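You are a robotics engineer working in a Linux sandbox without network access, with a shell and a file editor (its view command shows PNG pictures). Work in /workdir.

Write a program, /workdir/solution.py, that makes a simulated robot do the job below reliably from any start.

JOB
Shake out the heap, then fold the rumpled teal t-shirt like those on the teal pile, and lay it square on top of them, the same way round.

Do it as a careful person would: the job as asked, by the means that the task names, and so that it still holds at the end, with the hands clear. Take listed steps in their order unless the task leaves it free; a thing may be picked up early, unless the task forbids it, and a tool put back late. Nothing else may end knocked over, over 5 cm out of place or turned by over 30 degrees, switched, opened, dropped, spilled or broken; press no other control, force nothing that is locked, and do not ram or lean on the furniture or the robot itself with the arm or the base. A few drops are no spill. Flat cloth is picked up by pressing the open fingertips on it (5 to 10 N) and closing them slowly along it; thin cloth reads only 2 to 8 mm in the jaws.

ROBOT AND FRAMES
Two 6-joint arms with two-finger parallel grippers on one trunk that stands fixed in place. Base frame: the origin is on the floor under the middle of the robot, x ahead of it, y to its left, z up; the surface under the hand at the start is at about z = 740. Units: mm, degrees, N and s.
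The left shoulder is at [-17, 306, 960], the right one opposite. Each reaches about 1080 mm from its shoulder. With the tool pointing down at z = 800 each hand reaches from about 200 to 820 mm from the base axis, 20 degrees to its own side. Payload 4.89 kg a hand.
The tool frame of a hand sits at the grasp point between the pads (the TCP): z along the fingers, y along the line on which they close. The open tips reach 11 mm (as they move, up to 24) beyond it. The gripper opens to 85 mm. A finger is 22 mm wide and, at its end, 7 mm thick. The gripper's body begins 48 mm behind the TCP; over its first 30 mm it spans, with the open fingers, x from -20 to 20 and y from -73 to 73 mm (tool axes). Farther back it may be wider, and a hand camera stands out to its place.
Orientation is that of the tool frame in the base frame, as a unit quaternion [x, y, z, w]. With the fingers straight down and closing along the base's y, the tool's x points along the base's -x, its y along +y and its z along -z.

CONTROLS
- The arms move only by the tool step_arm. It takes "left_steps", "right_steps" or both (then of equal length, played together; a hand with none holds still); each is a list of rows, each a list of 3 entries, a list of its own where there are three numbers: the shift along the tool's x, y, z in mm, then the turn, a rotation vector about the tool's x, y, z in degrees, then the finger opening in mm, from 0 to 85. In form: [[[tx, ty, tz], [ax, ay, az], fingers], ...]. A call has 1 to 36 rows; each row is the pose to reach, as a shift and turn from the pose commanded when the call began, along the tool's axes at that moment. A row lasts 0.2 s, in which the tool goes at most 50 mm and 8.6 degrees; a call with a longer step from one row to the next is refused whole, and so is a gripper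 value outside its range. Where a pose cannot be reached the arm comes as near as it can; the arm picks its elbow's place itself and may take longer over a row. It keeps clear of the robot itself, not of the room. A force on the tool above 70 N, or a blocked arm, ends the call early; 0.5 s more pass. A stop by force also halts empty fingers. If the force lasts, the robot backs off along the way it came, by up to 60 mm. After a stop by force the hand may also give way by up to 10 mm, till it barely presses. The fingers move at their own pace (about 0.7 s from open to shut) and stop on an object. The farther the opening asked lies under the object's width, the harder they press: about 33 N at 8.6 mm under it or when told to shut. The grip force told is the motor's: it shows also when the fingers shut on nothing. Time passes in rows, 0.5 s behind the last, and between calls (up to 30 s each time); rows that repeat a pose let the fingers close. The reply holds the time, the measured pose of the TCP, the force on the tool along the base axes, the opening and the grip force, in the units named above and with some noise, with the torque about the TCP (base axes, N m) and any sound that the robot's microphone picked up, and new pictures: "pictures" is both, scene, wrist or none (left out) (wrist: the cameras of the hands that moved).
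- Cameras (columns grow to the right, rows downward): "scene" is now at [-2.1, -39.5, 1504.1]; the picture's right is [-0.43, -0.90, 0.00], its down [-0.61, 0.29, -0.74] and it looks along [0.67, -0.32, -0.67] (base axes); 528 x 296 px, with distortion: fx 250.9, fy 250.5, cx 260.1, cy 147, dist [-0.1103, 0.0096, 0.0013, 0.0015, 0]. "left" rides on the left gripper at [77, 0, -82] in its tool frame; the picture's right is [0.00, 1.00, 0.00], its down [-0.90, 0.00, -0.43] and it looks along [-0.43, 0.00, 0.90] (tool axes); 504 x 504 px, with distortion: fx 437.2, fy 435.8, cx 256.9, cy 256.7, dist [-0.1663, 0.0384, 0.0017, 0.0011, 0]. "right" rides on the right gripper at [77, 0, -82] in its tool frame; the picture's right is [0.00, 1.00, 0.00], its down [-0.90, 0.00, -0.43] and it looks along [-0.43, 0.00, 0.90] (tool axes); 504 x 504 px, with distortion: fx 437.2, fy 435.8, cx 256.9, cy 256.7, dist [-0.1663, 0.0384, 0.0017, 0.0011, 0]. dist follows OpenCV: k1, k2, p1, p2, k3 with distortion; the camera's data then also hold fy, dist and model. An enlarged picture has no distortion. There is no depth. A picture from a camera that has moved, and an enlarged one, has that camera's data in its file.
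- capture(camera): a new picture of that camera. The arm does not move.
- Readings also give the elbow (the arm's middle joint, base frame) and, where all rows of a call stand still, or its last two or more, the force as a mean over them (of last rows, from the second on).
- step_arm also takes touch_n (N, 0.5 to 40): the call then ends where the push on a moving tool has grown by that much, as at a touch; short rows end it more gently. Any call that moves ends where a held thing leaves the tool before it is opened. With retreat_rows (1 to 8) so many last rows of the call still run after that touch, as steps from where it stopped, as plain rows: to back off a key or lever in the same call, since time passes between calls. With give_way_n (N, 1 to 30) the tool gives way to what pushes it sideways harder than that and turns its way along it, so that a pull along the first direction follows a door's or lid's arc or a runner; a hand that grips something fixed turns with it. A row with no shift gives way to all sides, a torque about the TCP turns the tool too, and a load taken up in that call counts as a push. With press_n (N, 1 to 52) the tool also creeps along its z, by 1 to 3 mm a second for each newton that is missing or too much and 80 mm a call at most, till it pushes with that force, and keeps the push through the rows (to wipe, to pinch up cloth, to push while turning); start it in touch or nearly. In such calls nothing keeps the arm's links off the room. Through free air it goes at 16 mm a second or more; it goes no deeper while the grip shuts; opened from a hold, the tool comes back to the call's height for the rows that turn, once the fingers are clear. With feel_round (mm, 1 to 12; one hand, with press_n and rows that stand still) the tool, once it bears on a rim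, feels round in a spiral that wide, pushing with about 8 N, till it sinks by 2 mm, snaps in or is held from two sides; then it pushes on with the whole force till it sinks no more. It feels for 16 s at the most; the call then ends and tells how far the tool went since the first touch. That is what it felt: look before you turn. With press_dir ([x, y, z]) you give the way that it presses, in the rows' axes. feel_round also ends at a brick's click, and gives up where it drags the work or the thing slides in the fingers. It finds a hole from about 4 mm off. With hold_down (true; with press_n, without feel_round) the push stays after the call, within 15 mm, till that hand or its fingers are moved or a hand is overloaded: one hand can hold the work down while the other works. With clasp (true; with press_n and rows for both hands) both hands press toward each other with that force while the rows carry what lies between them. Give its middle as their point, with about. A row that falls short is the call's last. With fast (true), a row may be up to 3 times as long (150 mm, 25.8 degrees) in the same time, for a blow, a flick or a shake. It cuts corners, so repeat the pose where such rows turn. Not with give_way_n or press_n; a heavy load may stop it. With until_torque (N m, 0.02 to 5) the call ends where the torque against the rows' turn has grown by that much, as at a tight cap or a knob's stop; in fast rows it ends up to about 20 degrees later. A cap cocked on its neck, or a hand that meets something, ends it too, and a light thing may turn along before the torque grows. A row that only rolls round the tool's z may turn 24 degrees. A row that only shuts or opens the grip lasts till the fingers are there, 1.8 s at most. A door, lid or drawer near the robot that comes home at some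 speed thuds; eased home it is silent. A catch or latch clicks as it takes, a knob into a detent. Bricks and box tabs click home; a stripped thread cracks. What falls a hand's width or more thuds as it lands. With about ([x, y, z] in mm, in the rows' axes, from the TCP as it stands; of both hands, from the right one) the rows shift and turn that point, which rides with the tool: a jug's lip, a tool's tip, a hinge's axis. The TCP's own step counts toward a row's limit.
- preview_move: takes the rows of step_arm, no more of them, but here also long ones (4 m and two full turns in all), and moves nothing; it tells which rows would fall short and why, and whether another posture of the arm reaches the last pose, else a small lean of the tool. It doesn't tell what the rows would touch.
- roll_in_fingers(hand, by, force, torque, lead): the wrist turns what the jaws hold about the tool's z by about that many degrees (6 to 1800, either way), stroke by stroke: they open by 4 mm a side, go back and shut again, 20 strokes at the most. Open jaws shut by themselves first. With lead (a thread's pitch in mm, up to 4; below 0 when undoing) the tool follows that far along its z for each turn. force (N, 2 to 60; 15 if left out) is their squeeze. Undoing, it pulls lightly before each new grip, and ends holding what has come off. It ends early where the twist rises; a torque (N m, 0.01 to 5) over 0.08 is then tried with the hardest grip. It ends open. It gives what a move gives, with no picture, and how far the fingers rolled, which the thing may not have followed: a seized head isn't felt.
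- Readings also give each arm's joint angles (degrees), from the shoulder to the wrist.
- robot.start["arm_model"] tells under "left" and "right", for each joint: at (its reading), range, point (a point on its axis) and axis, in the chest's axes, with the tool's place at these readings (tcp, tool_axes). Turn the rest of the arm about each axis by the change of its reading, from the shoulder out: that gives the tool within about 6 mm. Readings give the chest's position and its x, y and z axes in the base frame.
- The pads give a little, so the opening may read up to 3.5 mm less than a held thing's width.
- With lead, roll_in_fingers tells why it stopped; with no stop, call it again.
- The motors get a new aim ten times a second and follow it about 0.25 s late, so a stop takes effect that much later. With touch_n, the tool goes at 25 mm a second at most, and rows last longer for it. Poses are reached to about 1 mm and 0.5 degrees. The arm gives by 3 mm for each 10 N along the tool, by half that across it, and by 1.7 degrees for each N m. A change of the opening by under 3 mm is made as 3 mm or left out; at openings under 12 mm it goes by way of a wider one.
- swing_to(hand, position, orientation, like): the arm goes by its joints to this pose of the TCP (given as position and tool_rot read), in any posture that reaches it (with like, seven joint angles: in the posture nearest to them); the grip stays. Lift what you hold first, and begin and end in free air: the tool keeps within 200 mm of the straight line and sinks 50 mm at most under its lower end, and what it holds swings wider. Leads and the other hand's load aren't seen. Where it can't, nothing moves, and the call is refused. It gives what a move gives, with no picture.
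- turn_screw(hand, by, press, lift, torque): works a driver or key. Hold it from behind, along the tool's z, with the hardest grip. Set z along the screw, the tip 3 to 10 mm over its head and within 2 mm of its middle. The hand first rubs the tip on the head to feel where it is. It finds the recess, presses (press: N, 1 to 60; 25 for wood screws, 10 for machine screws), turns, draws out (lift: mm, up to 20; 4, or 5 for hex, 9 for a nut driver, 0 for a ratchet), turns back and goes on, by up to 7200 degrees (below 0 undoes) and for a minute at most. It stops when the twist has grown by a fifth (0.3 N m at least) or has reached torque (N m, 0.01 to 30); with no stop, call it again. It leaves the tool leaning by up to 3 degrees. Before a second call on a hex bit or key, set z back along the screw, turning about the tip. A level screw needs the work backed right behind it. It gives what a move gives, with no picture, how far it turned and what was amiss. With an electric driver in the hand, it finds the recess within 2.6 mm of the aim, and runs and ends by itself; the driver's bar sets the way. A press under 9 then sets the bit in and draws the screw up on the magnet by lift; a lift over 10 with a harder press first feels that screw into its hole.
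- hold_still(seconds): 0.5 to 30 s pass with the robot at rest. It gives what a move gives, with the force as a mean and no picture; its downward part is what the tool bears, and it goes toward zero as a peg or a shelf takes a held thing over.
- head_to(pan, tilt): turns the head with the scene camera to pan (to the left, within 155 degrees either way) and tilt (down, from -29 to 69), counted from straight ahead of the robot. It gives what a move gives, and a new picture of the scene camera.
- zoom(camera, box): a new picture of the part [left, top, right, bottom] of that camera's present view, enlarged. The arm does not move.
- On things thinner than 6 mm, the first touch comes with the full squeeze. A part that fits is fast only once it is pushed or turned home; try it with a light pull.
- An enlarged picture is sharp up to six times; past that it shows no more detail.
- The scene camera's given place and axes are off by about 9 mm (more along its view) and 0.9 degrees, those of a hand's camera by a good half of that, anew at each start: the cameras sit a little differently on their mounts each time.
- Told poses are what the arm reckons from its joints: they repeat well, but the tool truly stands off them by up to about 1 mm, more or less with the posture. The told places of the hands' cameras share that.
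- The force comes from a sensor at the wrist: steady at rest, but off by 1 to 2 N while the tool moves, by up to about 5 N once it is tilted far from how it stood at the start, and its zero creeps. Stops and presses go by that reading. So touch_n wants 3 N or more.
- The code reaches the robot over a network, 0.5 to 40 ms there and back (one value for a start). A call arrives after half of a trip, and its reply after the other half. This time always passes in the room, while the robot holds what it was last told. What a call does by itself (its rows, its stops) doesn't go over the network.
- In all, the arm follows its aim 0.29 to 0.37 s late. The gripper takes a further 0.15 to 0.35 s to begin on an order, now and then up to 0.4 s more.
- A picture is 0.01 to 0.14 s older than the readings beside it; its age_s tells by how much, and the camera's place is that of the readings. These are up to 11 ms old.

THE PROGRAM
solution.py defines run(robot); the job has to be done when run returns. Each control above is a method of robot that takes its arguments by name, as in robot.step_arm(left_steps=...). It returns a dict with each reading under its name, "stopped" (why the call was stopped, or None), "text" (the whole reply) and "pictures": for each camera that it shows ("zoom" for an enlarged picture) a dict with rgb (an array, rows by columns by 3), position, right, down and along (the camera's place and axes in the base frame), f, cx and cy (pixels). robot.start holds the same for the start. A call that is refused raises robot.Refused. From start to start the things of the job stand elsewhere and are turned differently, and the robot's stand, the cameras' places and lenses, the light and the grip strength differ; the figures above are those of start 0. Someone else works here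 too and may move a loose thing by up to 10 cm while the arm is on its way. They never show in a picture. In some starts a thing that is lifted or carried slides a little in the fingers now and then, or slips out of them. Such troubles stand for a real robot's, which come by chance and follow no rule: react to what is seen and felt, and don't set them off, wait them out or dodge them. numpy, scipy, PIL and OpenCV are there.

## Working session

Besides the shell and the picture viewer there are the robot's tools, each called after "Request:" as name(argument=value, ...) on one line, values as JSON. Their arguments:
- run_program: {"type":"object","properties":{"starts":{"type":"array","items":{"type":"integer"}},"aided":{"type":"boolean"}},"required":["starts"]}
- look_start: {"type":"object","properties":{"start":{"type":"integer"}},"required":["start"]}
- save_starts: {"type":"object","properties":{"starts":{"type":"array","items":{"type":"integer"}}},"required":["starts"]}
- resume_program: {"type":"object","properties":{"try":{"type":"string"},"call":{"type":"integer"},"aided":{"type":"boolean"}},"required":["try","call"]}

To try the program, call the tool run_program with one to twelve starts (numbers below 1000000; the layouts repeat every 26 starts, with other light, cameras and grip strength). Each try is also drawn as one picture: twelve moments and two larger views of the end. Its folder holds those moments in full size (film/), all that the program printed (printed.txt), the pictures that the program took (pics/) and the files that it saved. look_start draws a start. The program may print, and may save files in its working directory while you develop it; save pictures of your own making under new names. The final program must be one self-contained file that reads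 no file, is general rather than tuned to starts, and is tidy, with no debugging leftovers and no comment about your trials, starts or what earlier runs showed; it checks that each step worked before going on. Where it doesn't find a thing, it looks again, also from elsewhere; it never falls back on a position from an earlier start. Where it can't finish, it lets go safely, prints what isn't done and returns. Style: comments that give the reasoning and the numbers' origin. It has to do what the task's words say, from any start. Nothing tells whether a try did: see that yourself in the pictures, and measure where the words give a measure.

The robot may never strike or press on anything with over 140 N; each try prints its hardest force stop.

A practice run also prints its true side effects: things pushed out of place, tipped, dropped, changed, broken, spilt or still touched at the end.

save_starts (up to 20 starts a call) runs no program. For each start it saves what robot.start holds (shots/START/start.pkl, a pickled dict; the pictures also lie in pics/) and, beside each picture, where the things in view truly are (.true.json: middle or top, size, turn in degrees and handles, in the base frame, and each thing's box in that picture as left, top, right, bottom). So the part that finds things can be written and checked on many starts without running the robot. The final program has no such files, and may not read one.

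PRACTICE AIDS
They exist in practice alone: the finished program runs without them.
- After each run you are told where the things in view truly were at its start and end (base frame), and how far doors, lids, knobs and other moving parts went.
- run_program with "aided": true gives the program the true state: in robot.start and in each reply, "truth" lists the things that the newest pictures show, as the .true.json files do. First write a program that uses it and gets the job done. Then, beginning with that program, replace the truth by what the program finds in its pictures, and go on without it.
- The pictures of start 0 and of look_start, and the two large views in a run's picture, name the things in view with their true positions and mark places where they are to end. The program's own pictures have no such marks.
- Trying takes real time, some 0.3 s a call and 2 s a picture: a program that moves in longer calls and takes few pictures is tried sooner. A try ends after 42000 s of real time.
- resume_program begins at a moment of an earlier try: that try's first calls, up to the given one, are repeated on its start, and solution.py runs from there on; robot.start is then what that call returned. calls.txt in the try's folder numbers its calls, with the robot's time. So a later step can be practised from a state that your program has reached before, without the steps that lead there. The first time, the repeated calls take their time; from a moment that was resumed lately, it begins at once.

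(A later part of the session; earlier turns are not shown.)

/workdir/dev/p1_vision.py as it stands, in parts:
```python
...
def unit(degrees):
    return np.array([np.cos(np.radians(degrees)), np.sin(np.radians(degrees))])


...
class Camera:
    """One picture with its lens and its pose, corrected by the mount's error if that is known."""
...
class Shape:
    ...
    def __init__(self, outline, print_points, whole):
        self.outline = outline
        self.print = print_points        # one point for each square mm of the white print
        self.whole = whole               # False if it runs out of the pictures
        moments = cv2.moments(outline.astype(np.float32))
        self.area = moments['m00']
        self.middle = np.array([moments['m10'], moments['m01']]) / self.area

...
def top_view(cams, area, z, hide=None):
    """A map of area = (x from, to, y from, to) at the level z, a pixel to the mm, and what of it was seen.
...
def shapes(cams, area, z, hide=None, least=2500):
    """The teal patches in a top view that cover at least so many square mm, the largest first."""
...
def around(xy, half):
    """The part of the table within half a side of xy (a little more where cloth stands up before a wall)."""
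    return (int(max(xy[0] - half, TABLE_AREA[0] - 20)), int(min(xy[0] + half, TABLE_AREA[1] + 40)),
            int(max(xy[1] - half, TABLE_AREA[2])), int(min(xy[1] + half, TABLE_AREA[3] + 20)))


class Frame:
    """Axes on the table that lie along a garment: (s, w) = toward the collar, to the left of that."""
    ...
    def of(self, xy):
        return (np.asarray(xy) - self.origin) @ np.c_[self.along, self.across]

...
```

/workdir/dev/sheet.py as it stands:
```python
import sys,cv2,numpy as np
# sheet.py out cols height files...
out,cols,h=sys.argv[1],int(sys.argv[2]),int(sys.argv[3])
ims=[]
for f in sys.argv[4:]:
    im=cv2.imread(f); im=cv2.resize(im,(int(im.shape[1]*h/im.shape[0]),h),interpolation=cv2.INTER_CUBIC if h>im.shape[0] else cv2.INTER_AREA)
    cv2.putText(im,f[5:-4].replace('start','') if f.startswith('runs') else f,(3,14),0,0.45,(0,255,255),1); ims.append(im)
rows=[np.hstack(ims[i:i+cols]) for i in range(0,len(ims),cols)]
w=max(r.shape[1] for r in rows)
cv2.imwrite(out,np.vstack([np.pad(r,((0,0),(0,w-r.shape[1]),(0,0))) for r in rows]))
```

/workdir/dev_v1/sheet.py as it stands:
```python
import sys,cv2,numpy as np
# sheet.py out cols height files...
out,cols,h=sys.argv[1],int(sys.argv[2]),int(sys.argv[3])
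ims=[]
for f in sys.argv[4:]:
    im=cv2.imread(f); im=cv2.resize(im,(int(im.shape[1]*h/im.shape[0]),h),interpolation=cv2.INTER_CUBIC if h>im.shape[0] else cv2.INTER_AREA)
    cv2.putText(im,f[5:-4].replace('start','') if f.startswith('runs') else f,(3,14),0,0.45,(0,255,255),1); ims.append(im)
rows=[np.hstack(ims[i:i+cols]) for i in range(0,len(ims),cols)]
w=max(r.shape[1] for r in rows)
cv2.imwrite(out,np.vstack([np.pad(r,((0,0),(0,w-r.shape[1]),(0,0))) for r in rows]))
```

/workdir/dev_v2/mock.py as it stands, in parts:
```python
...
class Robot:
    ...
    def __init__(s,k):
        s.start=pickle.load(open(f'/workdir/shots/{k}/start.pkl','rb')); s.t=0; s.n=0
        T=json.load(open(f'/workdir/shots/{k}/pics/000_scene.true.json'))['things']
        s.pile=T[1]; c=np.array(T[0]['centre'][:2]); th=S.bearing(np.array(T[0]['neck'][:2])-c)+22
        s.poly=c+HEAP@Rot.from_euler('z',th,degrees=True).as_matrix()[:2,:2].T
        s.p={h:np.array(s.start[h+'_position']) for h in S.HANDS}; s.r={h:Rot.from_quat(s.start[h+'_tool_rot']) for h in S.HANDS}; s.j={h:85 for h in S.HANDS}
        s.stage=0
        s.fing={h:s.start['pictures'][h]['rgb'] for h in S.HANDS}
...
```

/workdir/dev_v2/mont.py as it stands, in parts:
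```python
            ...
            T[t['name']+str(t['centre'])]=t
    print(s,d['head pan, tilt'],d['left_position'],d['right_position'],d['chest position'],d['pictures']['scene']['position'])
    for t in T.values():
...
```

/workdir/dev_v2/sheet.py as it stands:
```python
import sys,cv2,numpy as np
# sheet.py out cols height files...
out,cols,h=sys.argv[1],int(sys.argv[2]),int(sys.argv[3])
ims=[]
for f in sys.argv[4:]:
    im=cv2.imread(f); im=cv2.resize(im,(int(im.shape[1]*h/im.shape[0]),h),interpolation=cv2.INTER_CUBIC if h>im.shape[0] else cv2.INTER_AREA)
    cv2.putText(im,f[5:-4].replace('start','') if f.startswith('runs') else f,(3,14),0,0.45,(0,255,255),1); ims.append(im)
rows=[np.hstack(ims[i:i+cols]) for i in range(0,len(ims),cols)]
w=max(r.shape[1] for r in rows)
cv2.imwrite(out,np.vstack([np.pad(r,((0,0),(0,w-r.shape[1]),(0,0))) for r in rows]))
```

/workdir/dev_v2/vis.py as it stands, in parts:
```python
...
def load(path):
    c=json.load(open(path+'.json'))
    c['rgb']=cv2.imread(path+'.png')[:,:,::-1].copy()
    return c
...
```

View /workdir/view/b.png

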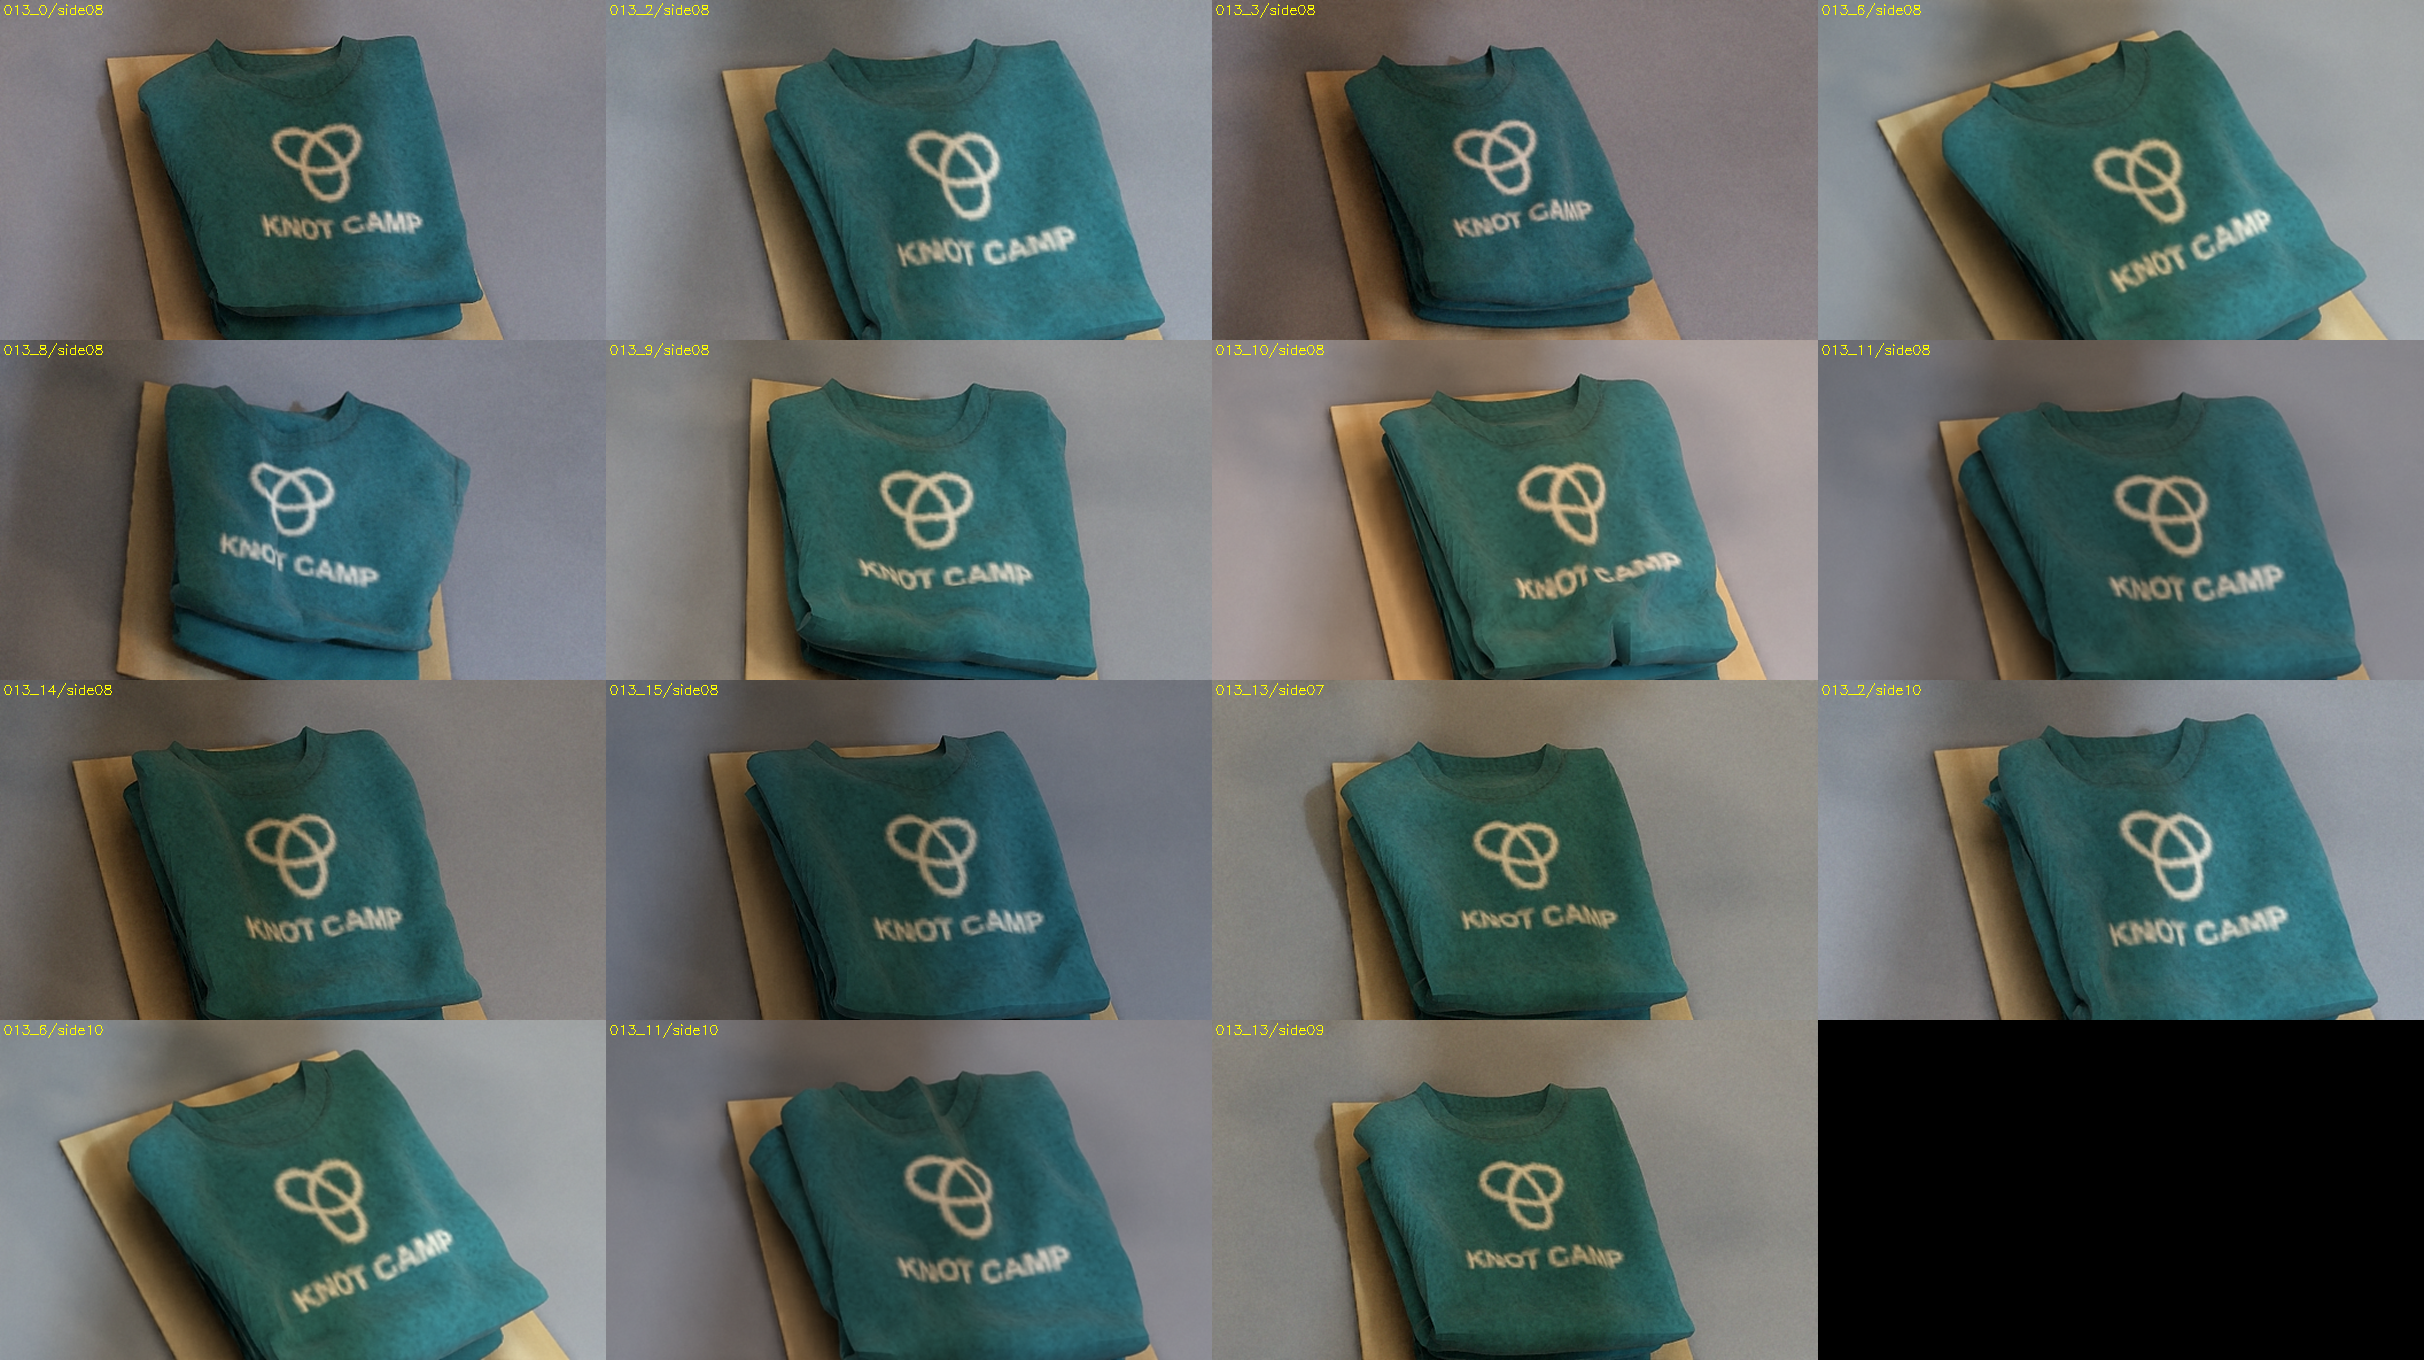

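View /workdir/view/a.png

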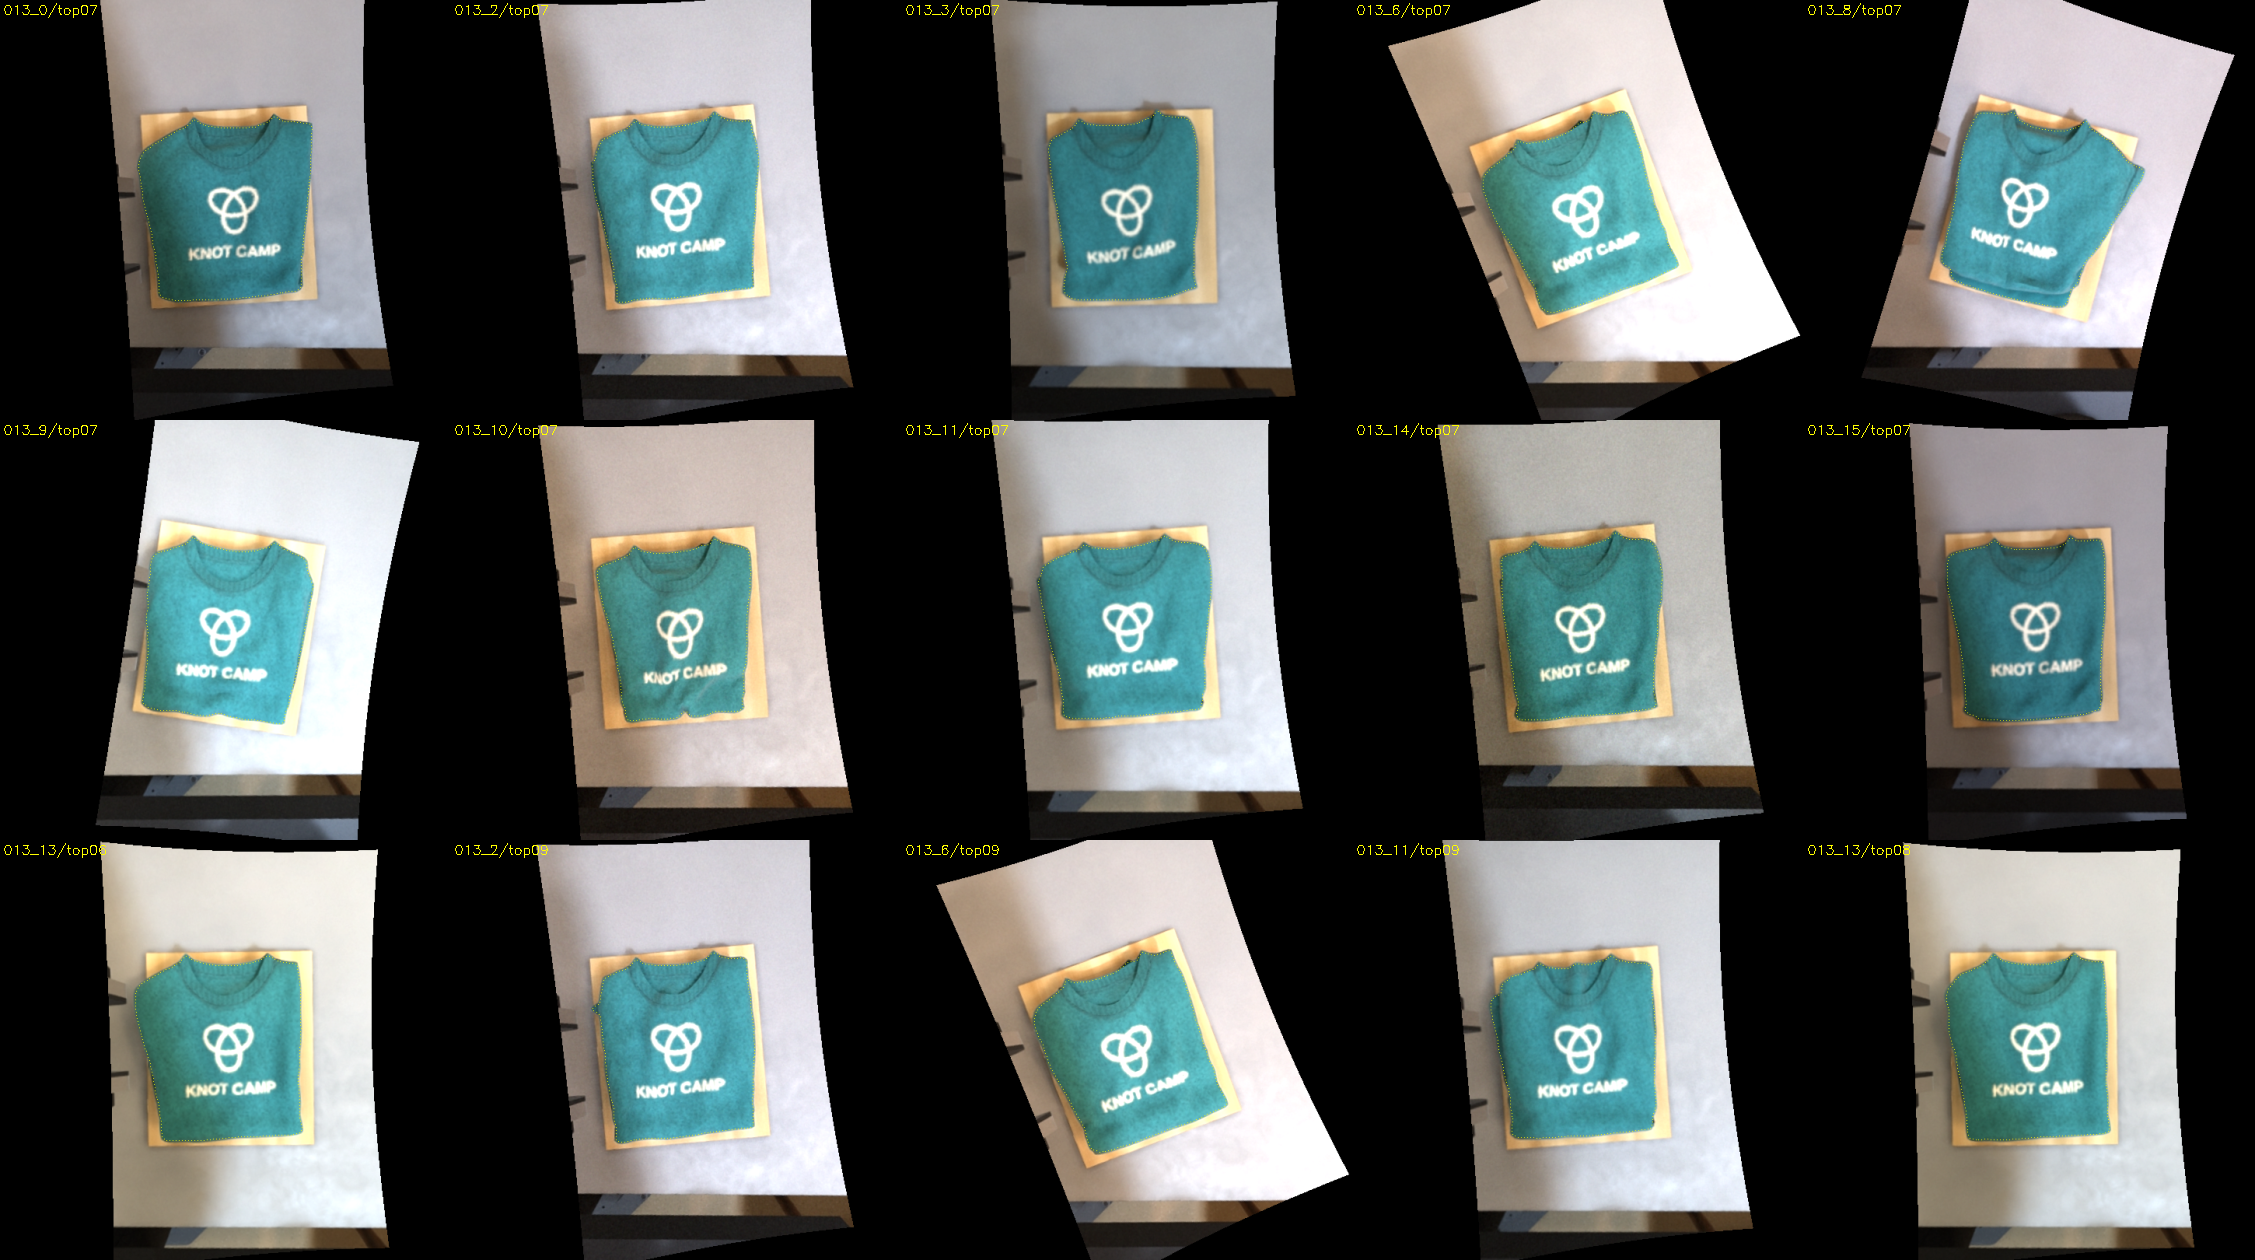

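```bash
cd /workdir; python3 dev/sheet.py view/a.png 4 340 $(for k in 0 8 15 3 6 9 11 2; do echo runs/013_start$k/side06.png; done); tail -12 runs/013_start15/calls.txt | cut -c1-200; ls runs/013_start15/film; grep -E '^(pile|calib)' runs/013_start*/printed.txt | cut -c1-170
```

```text
43 119.7 s step_arm
44 122.9 s step_arm
45 125.2 s step_arm
46 126.4 s step_arm
47 132.6 s step_arm
48 136.4 s step_arm
49 136.5 s zoom
50 140.1 s step_arm
51 142.9 s step_arm
52 145.5 s step_arm
53 148.5 s step_arm
54 148.6 s zoom
00_0s.png
01_7s.png
02_20s.png
03_34s.png
04_46s.png
05_59s.png
06_74s.png
07_93s.png
08_104s.png
09_120s.png
10_136s.png
11_149s.png
runs/013_start0/printed.txt:calibrate 4 7.9 [   0.2    2.8    7.2   -0.1   -0.3   -0.4   -6.1    1.8   -3.2   -0.3   -0.4   -0.2  372.9 -273.   775.1]
runs/013_start0/printed.txt:pile 184 x 230 mm at (397, -275), turned 4.4, taper 30, overhang 5, fill 0.93 775.1 print [-24.3   4.6] [-67.7 -48.2  22.4  59.5]
runs/013_start1/printed.txt:calibrate 4 9.2 [  -3.6    0.3   -6.5   -0.2    0.     0.2    0.4   -4.8   10.6    0.6    0.1    0.5  365.9 -249.   783.8]
runs/013_start1/printed.txt:pile 184 x 226 mm at (419, -274), turned -21.8, taper 40, overhang 6, fill 0.92 783.8 print [-25.7   3.9] [-68.9 -48.7  21.4  57.3]
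runs/013_start10/printed.txt:calibrate 4 3.8 [  -0.4   -0.3  -10.3   -0.    -0.3    0.2    2.2   -1.2   -2.5    0.     0.1   -0.1  414.7 -268.3  781.5]
runs/013_start10/printed.txt:pile 178 x 226 mm at (426, -285), turned 5.8, taper 32, overhang 6, fill 0.93 781.5 print [-23.9   2.2] [-67.7 -49.   22.8  55.6]
runs/013_start11/printed.txt:calibrate 4 3.0 [  -1.2   -0.8   -9.2   -0.2    0.     0.1   -2.6   -0.9   -0.6    0.2   -0.1   -0.   402.7 -278.9  778.7]
runs/013_start11/printed.txt:pile 181 x 228 mm at (432, -294), turned 5.4, taper 30, overhang 5, fill 0.93 778.7 print [-23.8   2.9] [-67.2 -48.5  22.5  57.1]
runs/013_start13/printed.txt:calibrate 4 5.7 [   1.1    0.5   -4.4   -0.     0.2    0.1    7.7   -2.3   -0.7   -0.2    0.4    0.   412.9 -230.6  776.1]
runs/013_start13/printed.txt:pile 182 x 231 mm at (453, -245), turned 1.9, taper 30, overhang 5, fill 0.92 776.1 print [-23.3   3.6] [-67.1 -48.6  23.9  57.5]
runs/013_start14/printed.txt:calibrate 4 5.9 [  -0.     2.2   -6.1   -0.3   -0.2   -0.3    4.5   -2.7   -7.7    0.2    0.3   -0.1  360.5 -266.2  777.9]
runs/013_start14/printed.txt:pile 184 x 229 mm at (393, -301), turned 6.5, taper 37, overhang 6, fill 0.92 777.9 print [-24.2   3.7] [-68.1 -51.6  24.4  57.2]
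runs/013_start15/printed.txt:calibrate 4 5.2 [   0.4   -1.9   -8.7    0.    -0.3   -0.2    0.1    3.     6.2   -0.4    0.3    0.1  366.  -273.   776.7]
runs/013_start15/printed.txt:pile 185 x 231 mm at (398, -291), turned 2.9, taper 36, overhang 6, fill 0.92 776.7 print [-24.2   4.5] [-68.2 -47.9  22.9  58.5]
runs/013_start2/printed.txt:calibrate 4 3.8 [   5.5    2.4   -5.    -0.     0.2   -0.    -0.6   -1.    -2.7   -0.2    0.3   -0.   389.7 -295.8  779.1]
runs/013_start2/printed.txt:pile 181 x 229 mm at (409, -311), turned 6.4, taper 31, overhang 5, fill 0.93 779.1 print [-24.5   3.2] [-67.3 -48.4  22.4  57.1]
runs/013_start3/printed.txt:calibrate 4 5.1 [  -2.1    5.3    2.1   -0.4    0.     0.1    0.4   -3.8    5.5    0.3    0.    -0.2  385.4 -342.7  774.4]
runs/013_start3/printed.txt:pile 184 x 231 mm at (423, -346), turned 2.5, taper 31, overhang 5, fill 0.93 774.4 print [-24.    3.6] [-67.5 -48.5  23.   59.9]
runs/013_start6/printed.txt:calibrate 4 10.5 [   4.7    0.3   -8.3   -0.2   -0.1   -0.1    5.7   -1.6   -9.7   -0.3   -0.5   -0.1  392.1 -256.1  779.9]
runs/013_start6/printed.txt:pile 181 x 227 mm at (415, -274), turned 22.2, taper 27, overhang 5, fill 0.94 779.9 print [-25.7   3. ] [-70.  -49.1  21.5  56.7]
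runs/013_start8/printed.txt:calibrate 4 2.2 [  -0.3    0.4    1.3    0.1   -0.2    0.    -3.    -0.6    2.8   -0.4    0.     0.   362.  -358.4  780.6]
runs/013_start8/printed.txt:pile 183 x 228 mm at (398, -367), turned -15.7, taper 38, overhang 7, fill 0.93 780.6 print [-25.4   4.8] [-68.6 -49.1  22.5  60.3]
runs/013_start9/printed.txt:calibrate 4 9.0 [  -7.4   -2.3   -2.2   -0.1   -0.3   -0.1   -0.1    2.5  -14.    -0.1   -0.1    0.1  383.1 -291.5  782.7]
runs/013_start9/printed.txt:pile 182 x 228 mm at (409, -304), turned -8.4, taper 35, overhang 9, fill 0.93 782.7 print [-24.9   3.1] [-67.4 -50.3  22.1  58.5]
```

View /workdir/view/a.png

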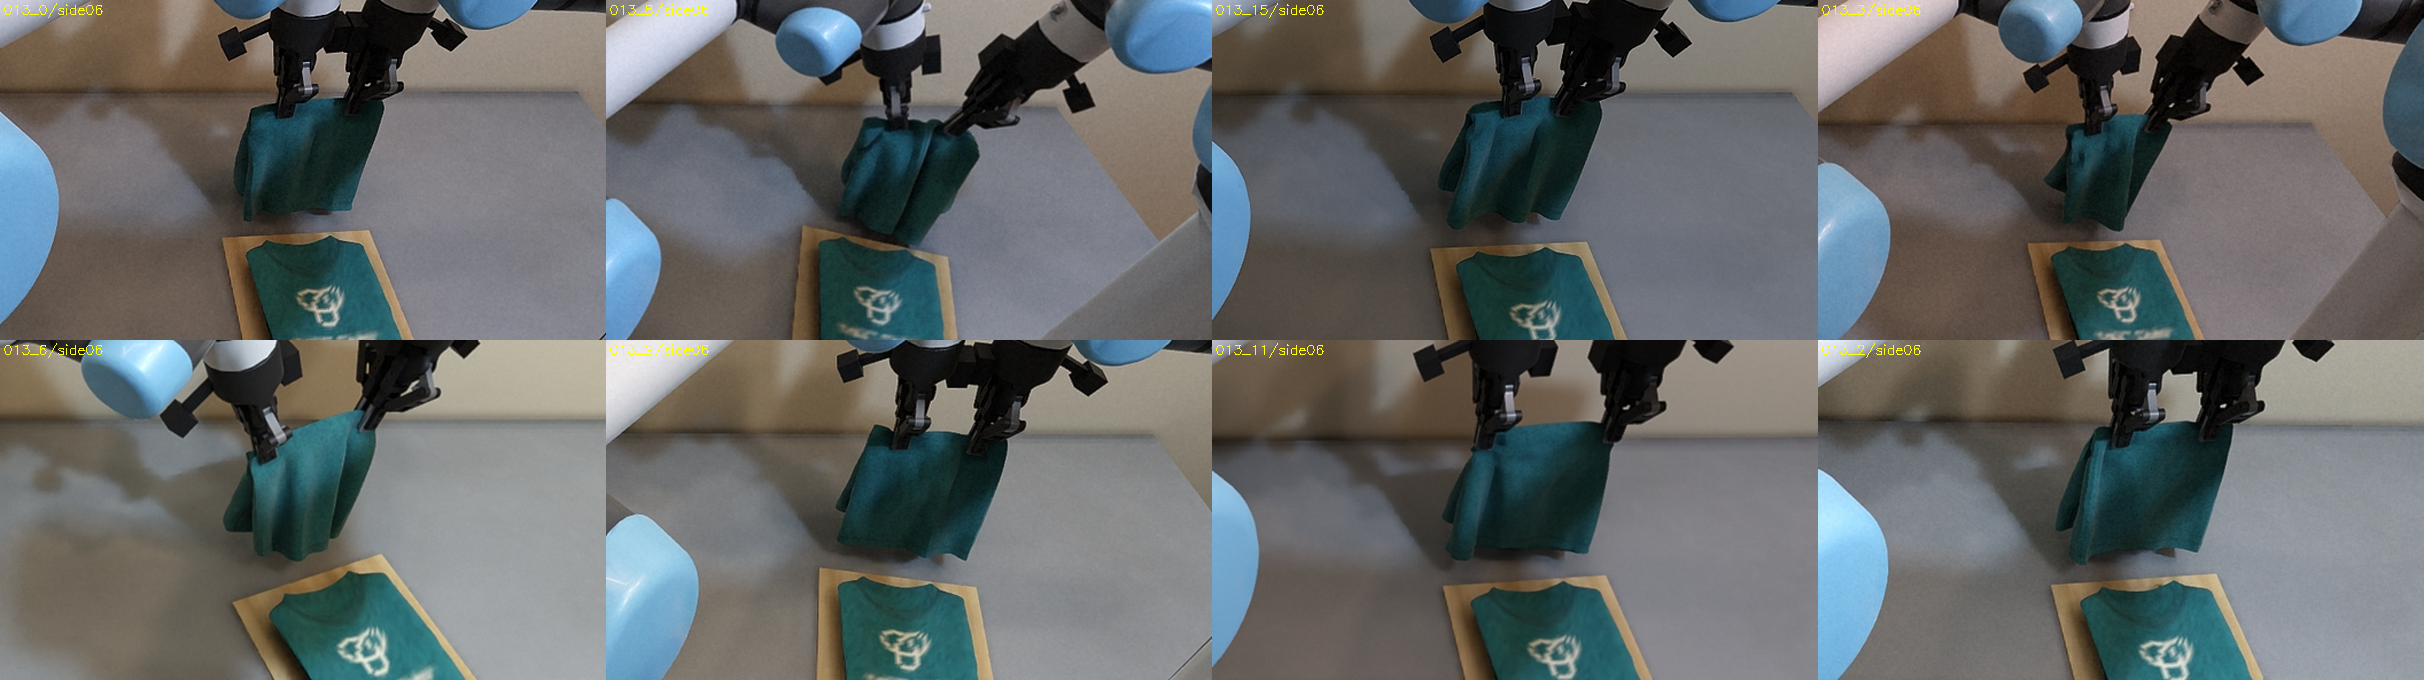

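```bash
cd /workdir; for k in 0 1 2 3 6 8 9 10 11 13 14 15; do echo -n "$k: "; grep -o "'lies_open': [0-9.]*" runs/013_start$k/printed.txt | awk '{printf "%s ",$2}'; grep -E '^(take|no corner|span)' runs/013_start$k/printed.txt | awk '{if($1=="span") printf "| %s %s %s |",$2,$4,$5; else printf " %s",$NF}'; echo; done; python3 dev/sheet.py view/a.png 6 330 $(for k in 0 1 2 3 6 8 9 10 11 13 14 15; do echo runs/013_start$k/top02.png; done) $(for k in 0 1 2 3 6 8; do echo runs/013_start$k/top01.png; done); ls runs/013_start0/pics | head -40
```

```text
0: 0.72 0.89 0.54 0.31 | 506.4 2.2 stopped | 1.2 1.5 1.4 5.7 2.0 3.9 4.2 4.9
1: 0.7 0.87 0.87 | 510.0 2.1 None | 1.1 1.3
2: 0.7 0.86 0.53 0.3 0.29 | 510.0 2.3 None | 1.2 1.3 1.3 6.6 2.0 2.8 3.4 3.2
3: 0.7 0.84 0.49 0.27 | 510.0 2.5 None | 1.2 1.4 2.3 5.3 2.2 3.5 4.2 4.6
6: 0.71 0.87 0.52 0.29 0.29 | 510.0 2.5 None | 1.3 0.9 1.6 7.0 2.2 3.6 2.6 2.8
8: 0.7 0.91 0.54 0.31 | 506.1 2.9 stopped | 1.2 1.5 2.3 5.5 2.4 3.5 6.2 6.0
9: 0.72 0.89 0.55 0.3 | 505.9 3.0 stopped | 0.8 1.3 1.3 5.2 2.1 3.0 3.4 4.0
10: 0.72 0.87 0.51 0.27 | 507.3 2.4 stopped | 1.2 1.3 1.6 6.4 2.1 4.0 5.3 5.6
11: 0.72 0.91 0.52 0.31 0.31 | 506.0 2.6 stopped | 1.1 1.4 1.3 5.5 2.1 3.6 1.2 2.2
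13: 0.7 0.91 0.52 0.31 0.31 | 510.0 2.5 None | 1.3 1.0 1.6 4.8 2.3 3.8 2.6 2.9
14: 0.7 0.9 0.53 0.3 | 510.0 2.3 None | 1.1 1.2 1.4 5.3 1.9 3.1 4.8 5.3
15: 0.72 0.91 0.53 0.29 | 504.7 1.9 stopped | 1.4 1.6 1.7 5.4 2.9 3.5 5.8 6.5
000_left.json
000_left.png
000_right.json
000_right.png
000_scene.json
000_scene.png
001_scene.json
001_scene.png
002_left.json
002_left.png
002_right.json
002_right.png
004_zoom.json
004_zoom.png
005_right.json
005_right.png
007_right.json
007_right.png
008_right.json
008_right.png
011_left.json
011_left.png
015_zoom.json
015_zoom.png
016_left.json
016_left.png
016_right.json
016_right.png
017_left.json
017_left.png
017_right.json
017_right.png
029_left.json
029_left.png
029_right.json
029_right.png
031_left.json
031_left.png
031_right.json
031_right.png
```

View /workdir/view/a.png

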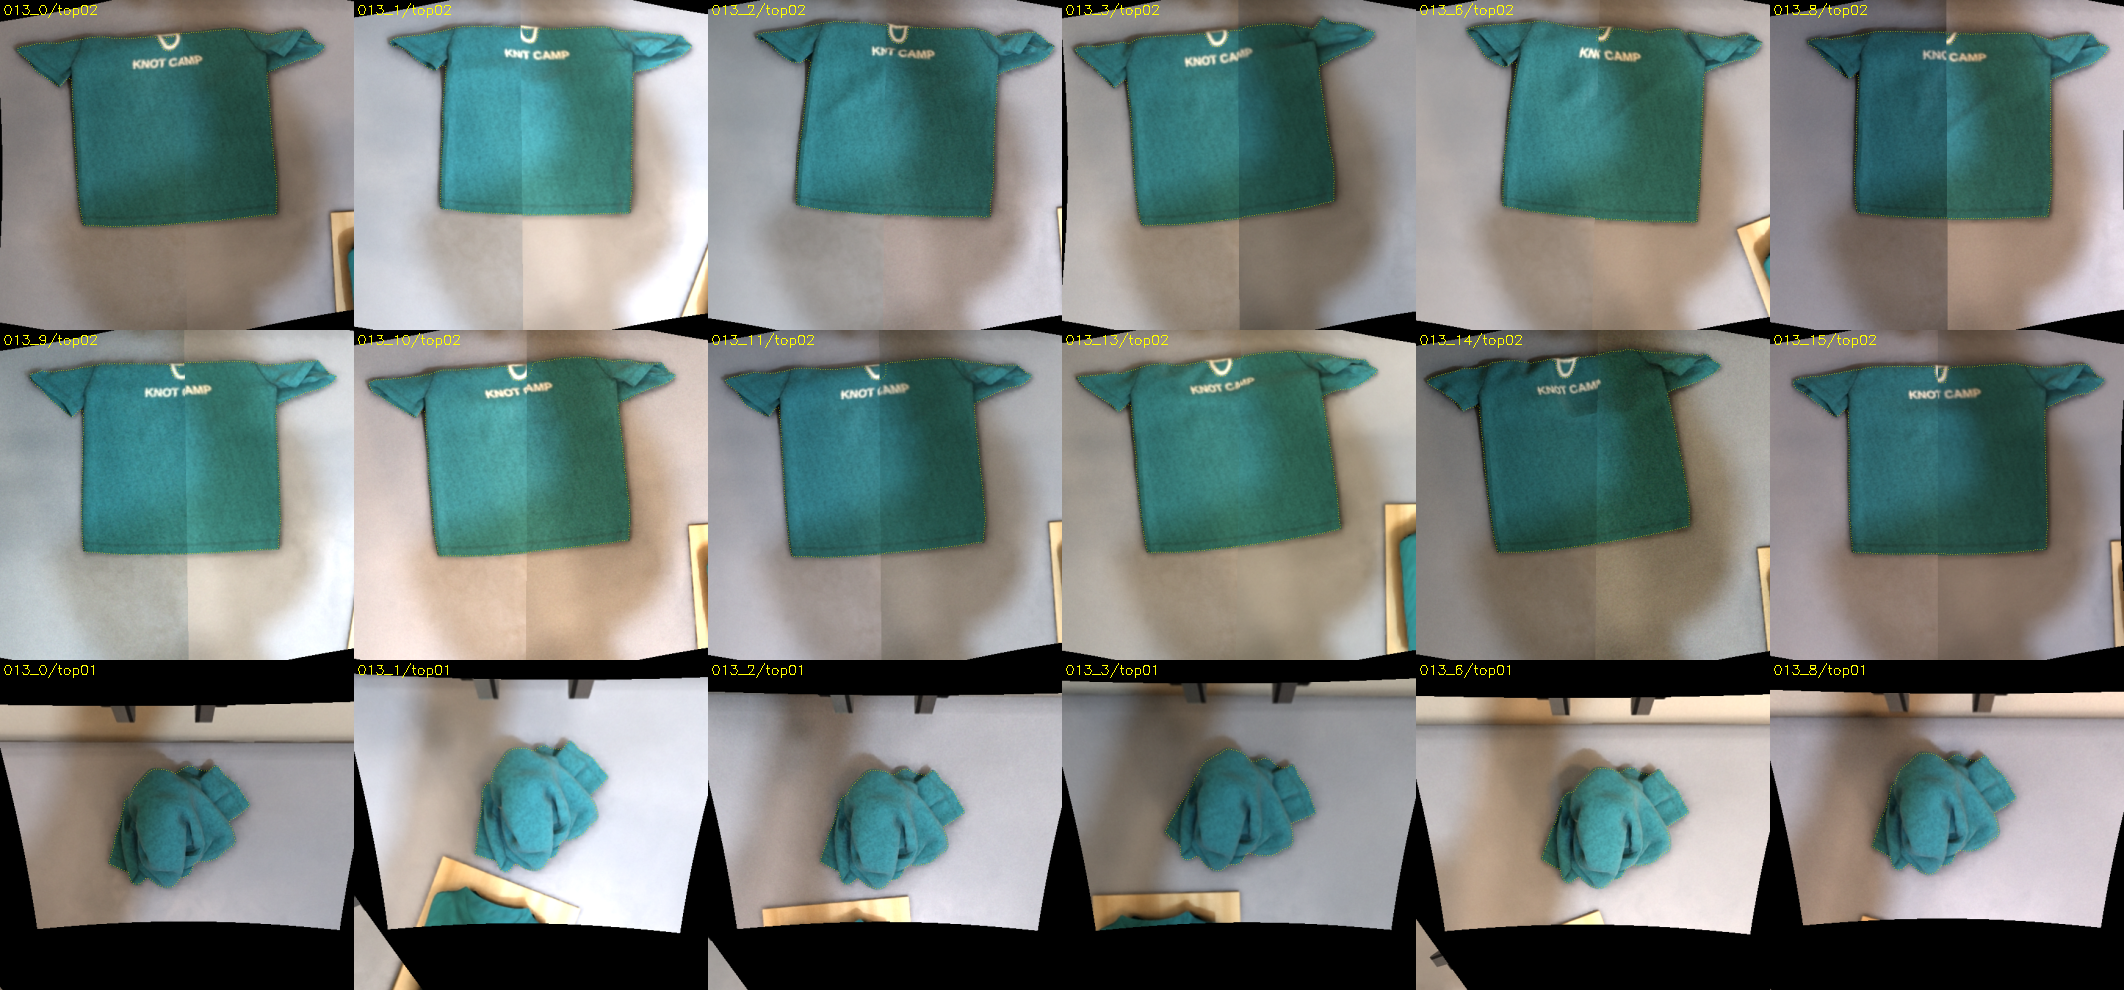

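```bash
cd /workdir; cat runs/013_start0/pics/005_right.json | head -c 700; echo; python3 - <<'E'
import json,numpy as np,cv2,glob,pickle
exec(open('/workdir/dev/p1_vision.py').read())
np.set_printoptions(precision=0,suppress=True)
def pic(f):
    d=json.load(open(f+'.json')); d['rgb']=cv2.imread(f+'.png')[:,:,::-1].copy(); return d
for k in (2,11,8):
    T=json.load(open(f'shots/{k}/pics/000_scene.true.json'))['things'][1]; f=Frame(T['centre'][:2],unit(T['yaw']+90))
    try: cams=[Camera(pic(f'runs/013_start{k}/pics/00{n}_right'),None,330) for n in (5,7,8)]
    except Exception as e: print(e); break
    s=[s for s in shapes(cams,around(f.origin,220),775) if len(s.print)>300][0]; p=f.of(s.outline)
    print(k,np.array([np.ptp(p[np.abs(p[:,0]-x)<3,1]) for x in (-100,-90,-45,0,45,60,75,85)]), p.min(0),p.max(0), 'fill',s.area/np.prod(cv2.minAreaRect(s.outline.astype(np.float32))[1]))
for k in (0,2,3,6,9,11,13,14,15):
    T=json.load(open(f'shots/{k}/pics/000_scene.true.json'))['things'][1]; f=Frame(T['centre'][:2],unit(T['yaw']+90))
    for q in sorted(glob.glob(f'runs/013_start{k}/shape*.pkl'))[5:]:
        o=pickle.load(open(q,'rb'))[0]; p=f.of(o)
        print(k,'L',np.array([p[np.abs(p[:,0]-x)<3,1].max() for x in (-100,-90,-45,0,45,60,75,85)]),'R',np.array([p[np.abs(p[:,0]-x)<3,1].min() for x in (-100,-90,-45,0,45,60,75,85)]), p[:,0].min().round(),p[:,0].max().round())
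E
```

```text
{"position": [252.2, -273.2, 1191.4], "right": [-0.0005, 1.0, 0.0004], "down": [0.9045, 0.0003, 0.4266], "along": [0.4266, 0.0006, -0.9045], "f": 437.2, "cx": 256.9, "cy": 256.7, "fy": 435.8, "dist": [-0.1663, 0.0384, 0.0017, 0.0011, 0], "model": "radial", "age_s": 0.035}
2 [168. 171. 171. 181. 184. 186. 187. 180.] [-119.  -97.] [109.  91.] fill 0.8827878175385234
11 [163. 168. 174. 183. 185. 187. 182. 179.] [-116.  -93.] [105.  94.] fill 0.8900169461921303
8 [173. 177. 176. 184. 192. 194. 194. 181.] [-124. -107.] [106.  88.] fill 0.8758906531176869
0 L [ 93.  92.  95. 101. 104. 105. 102.  94.] R [ -91.  -92.  -99. -108. -116. -118. -119. -120.] -118.0 116.0
2 L [ 88.  88.  91.  96. 101. 100.  95.  91.] R [ -88.  -89.  -96. -104. -114. -114. -112. -111.] -116.0 115.0
2 L [89. 88. 91. 91. 91. 99. 88. 85.] R [ -89.  -90.  -95. -102. -104. -104. -103. -103.] -116.0 117.0
3 L [84. 83. 83. 88. 93. 94. 95. 94.] R [-84. -83. -87. -92. -95. -95. -95. -94.] -119.0 121.0
6 L [ 89.  89.  91.  98. 103. 102. 100.  94.] R [ -94.  -93.  -95.  -98. -105. -106. -106. -106.] -120.0 108.0
6 L [89. 89. 91. 97. 97. 98. 96. 92.] R [ -95.  -93.  -95.  -98. -102. -103. -101. -101.] -119.0 109.0
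9 L [ 92.  92.  94. 102. 105. 106. 105. 100.] R [ -92.  -94.  -99. -102. -104. -104. -103.  -97.] -117.0 117.0
11 L [ 93.  92.  94. 101. 106. 107. 107. 101.] R [ -87.  -91.  -96. -105. -114. -115. -115. -114.] -115.0 111.0
11 L [ 96.  95.  94. 101. 105. 106. 103.  90.] R [ -87.  -91.  -94. -100. -102. -103. -104. -104.] -115.0 112.0
13 L [ 84.  84.  91. 101. 110. 111. 110. 104.] R [ -97.  -95.  -95.  -99. -101. -101. -102. -101.] -120.0 117.0
13 L [ 81.  81.  87.  95. 100. 102. 101.  94.] R [-102. -100. -100. -102. -103. -102. -103. -102.] -119.0 118.0
14 L [90. 86. 88. 89. 89. 89. 87. 85.] R [ -90.  -90.  -98. -106. -117. -118. -117. -116.] -116.0 115.0
15 L [87. 86. 86. 89. 96. 98. 98. 97.] R [ -88.  -89.  -92.  -99. -103. -104. -105. -105.] -118.0 115.0
```

View /workdir/runs/013_start2/pics/007_right.png

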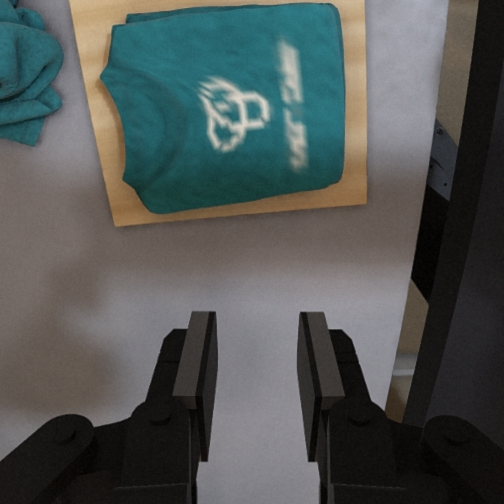

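```bash
cd /workdir; python3 - <<'E'
import json,numpy as np,cv2,glob,pickle
exec(open('/workdir/dev/p1_vision.py').read())
ims=[]
for k in list(range(26))+[26,27,52]:
    s=pickle.load(open(f'shots/{k}/start.pkl','rb'))
    rgb,seen=top_view([Camera(s['pictures']['scene'])],(100,1000,-950,700),740)
    im=np.ascontiguousarray(rgb.astype(np.uint8).transpose(1,0,2)[::-1,::-1,::-1])
    cv2.rectangle(im,(700-590,1000-890),(700+890,1000-190),(0,255,255),3)
    im=cv2.resize(im,None,fx=.25,fy=.25,interpolation=cv2.INTER_AREA); cv2.putText(im,'%d %s'%(k,np.round(s['chest position']).astype(int)),(3,14),0,.45,(0,0,255)); ims.append(im)
ims+= [ims[0]*0]*(-len(ims)%5)
cv2.imwrite('view/a.png',np.vstack([np.hstack(ims[i:i+5]) for i in range(0,len(ims),5)]))
E
grep -l -E 'no corner|SHORT|NOT WHOLE' runs/01[013]_*/printed.txt
```

```text
runs/010_start11/printed.txt
runs/010_start6/printed.txt
runs/010_start9/printed.txt
```

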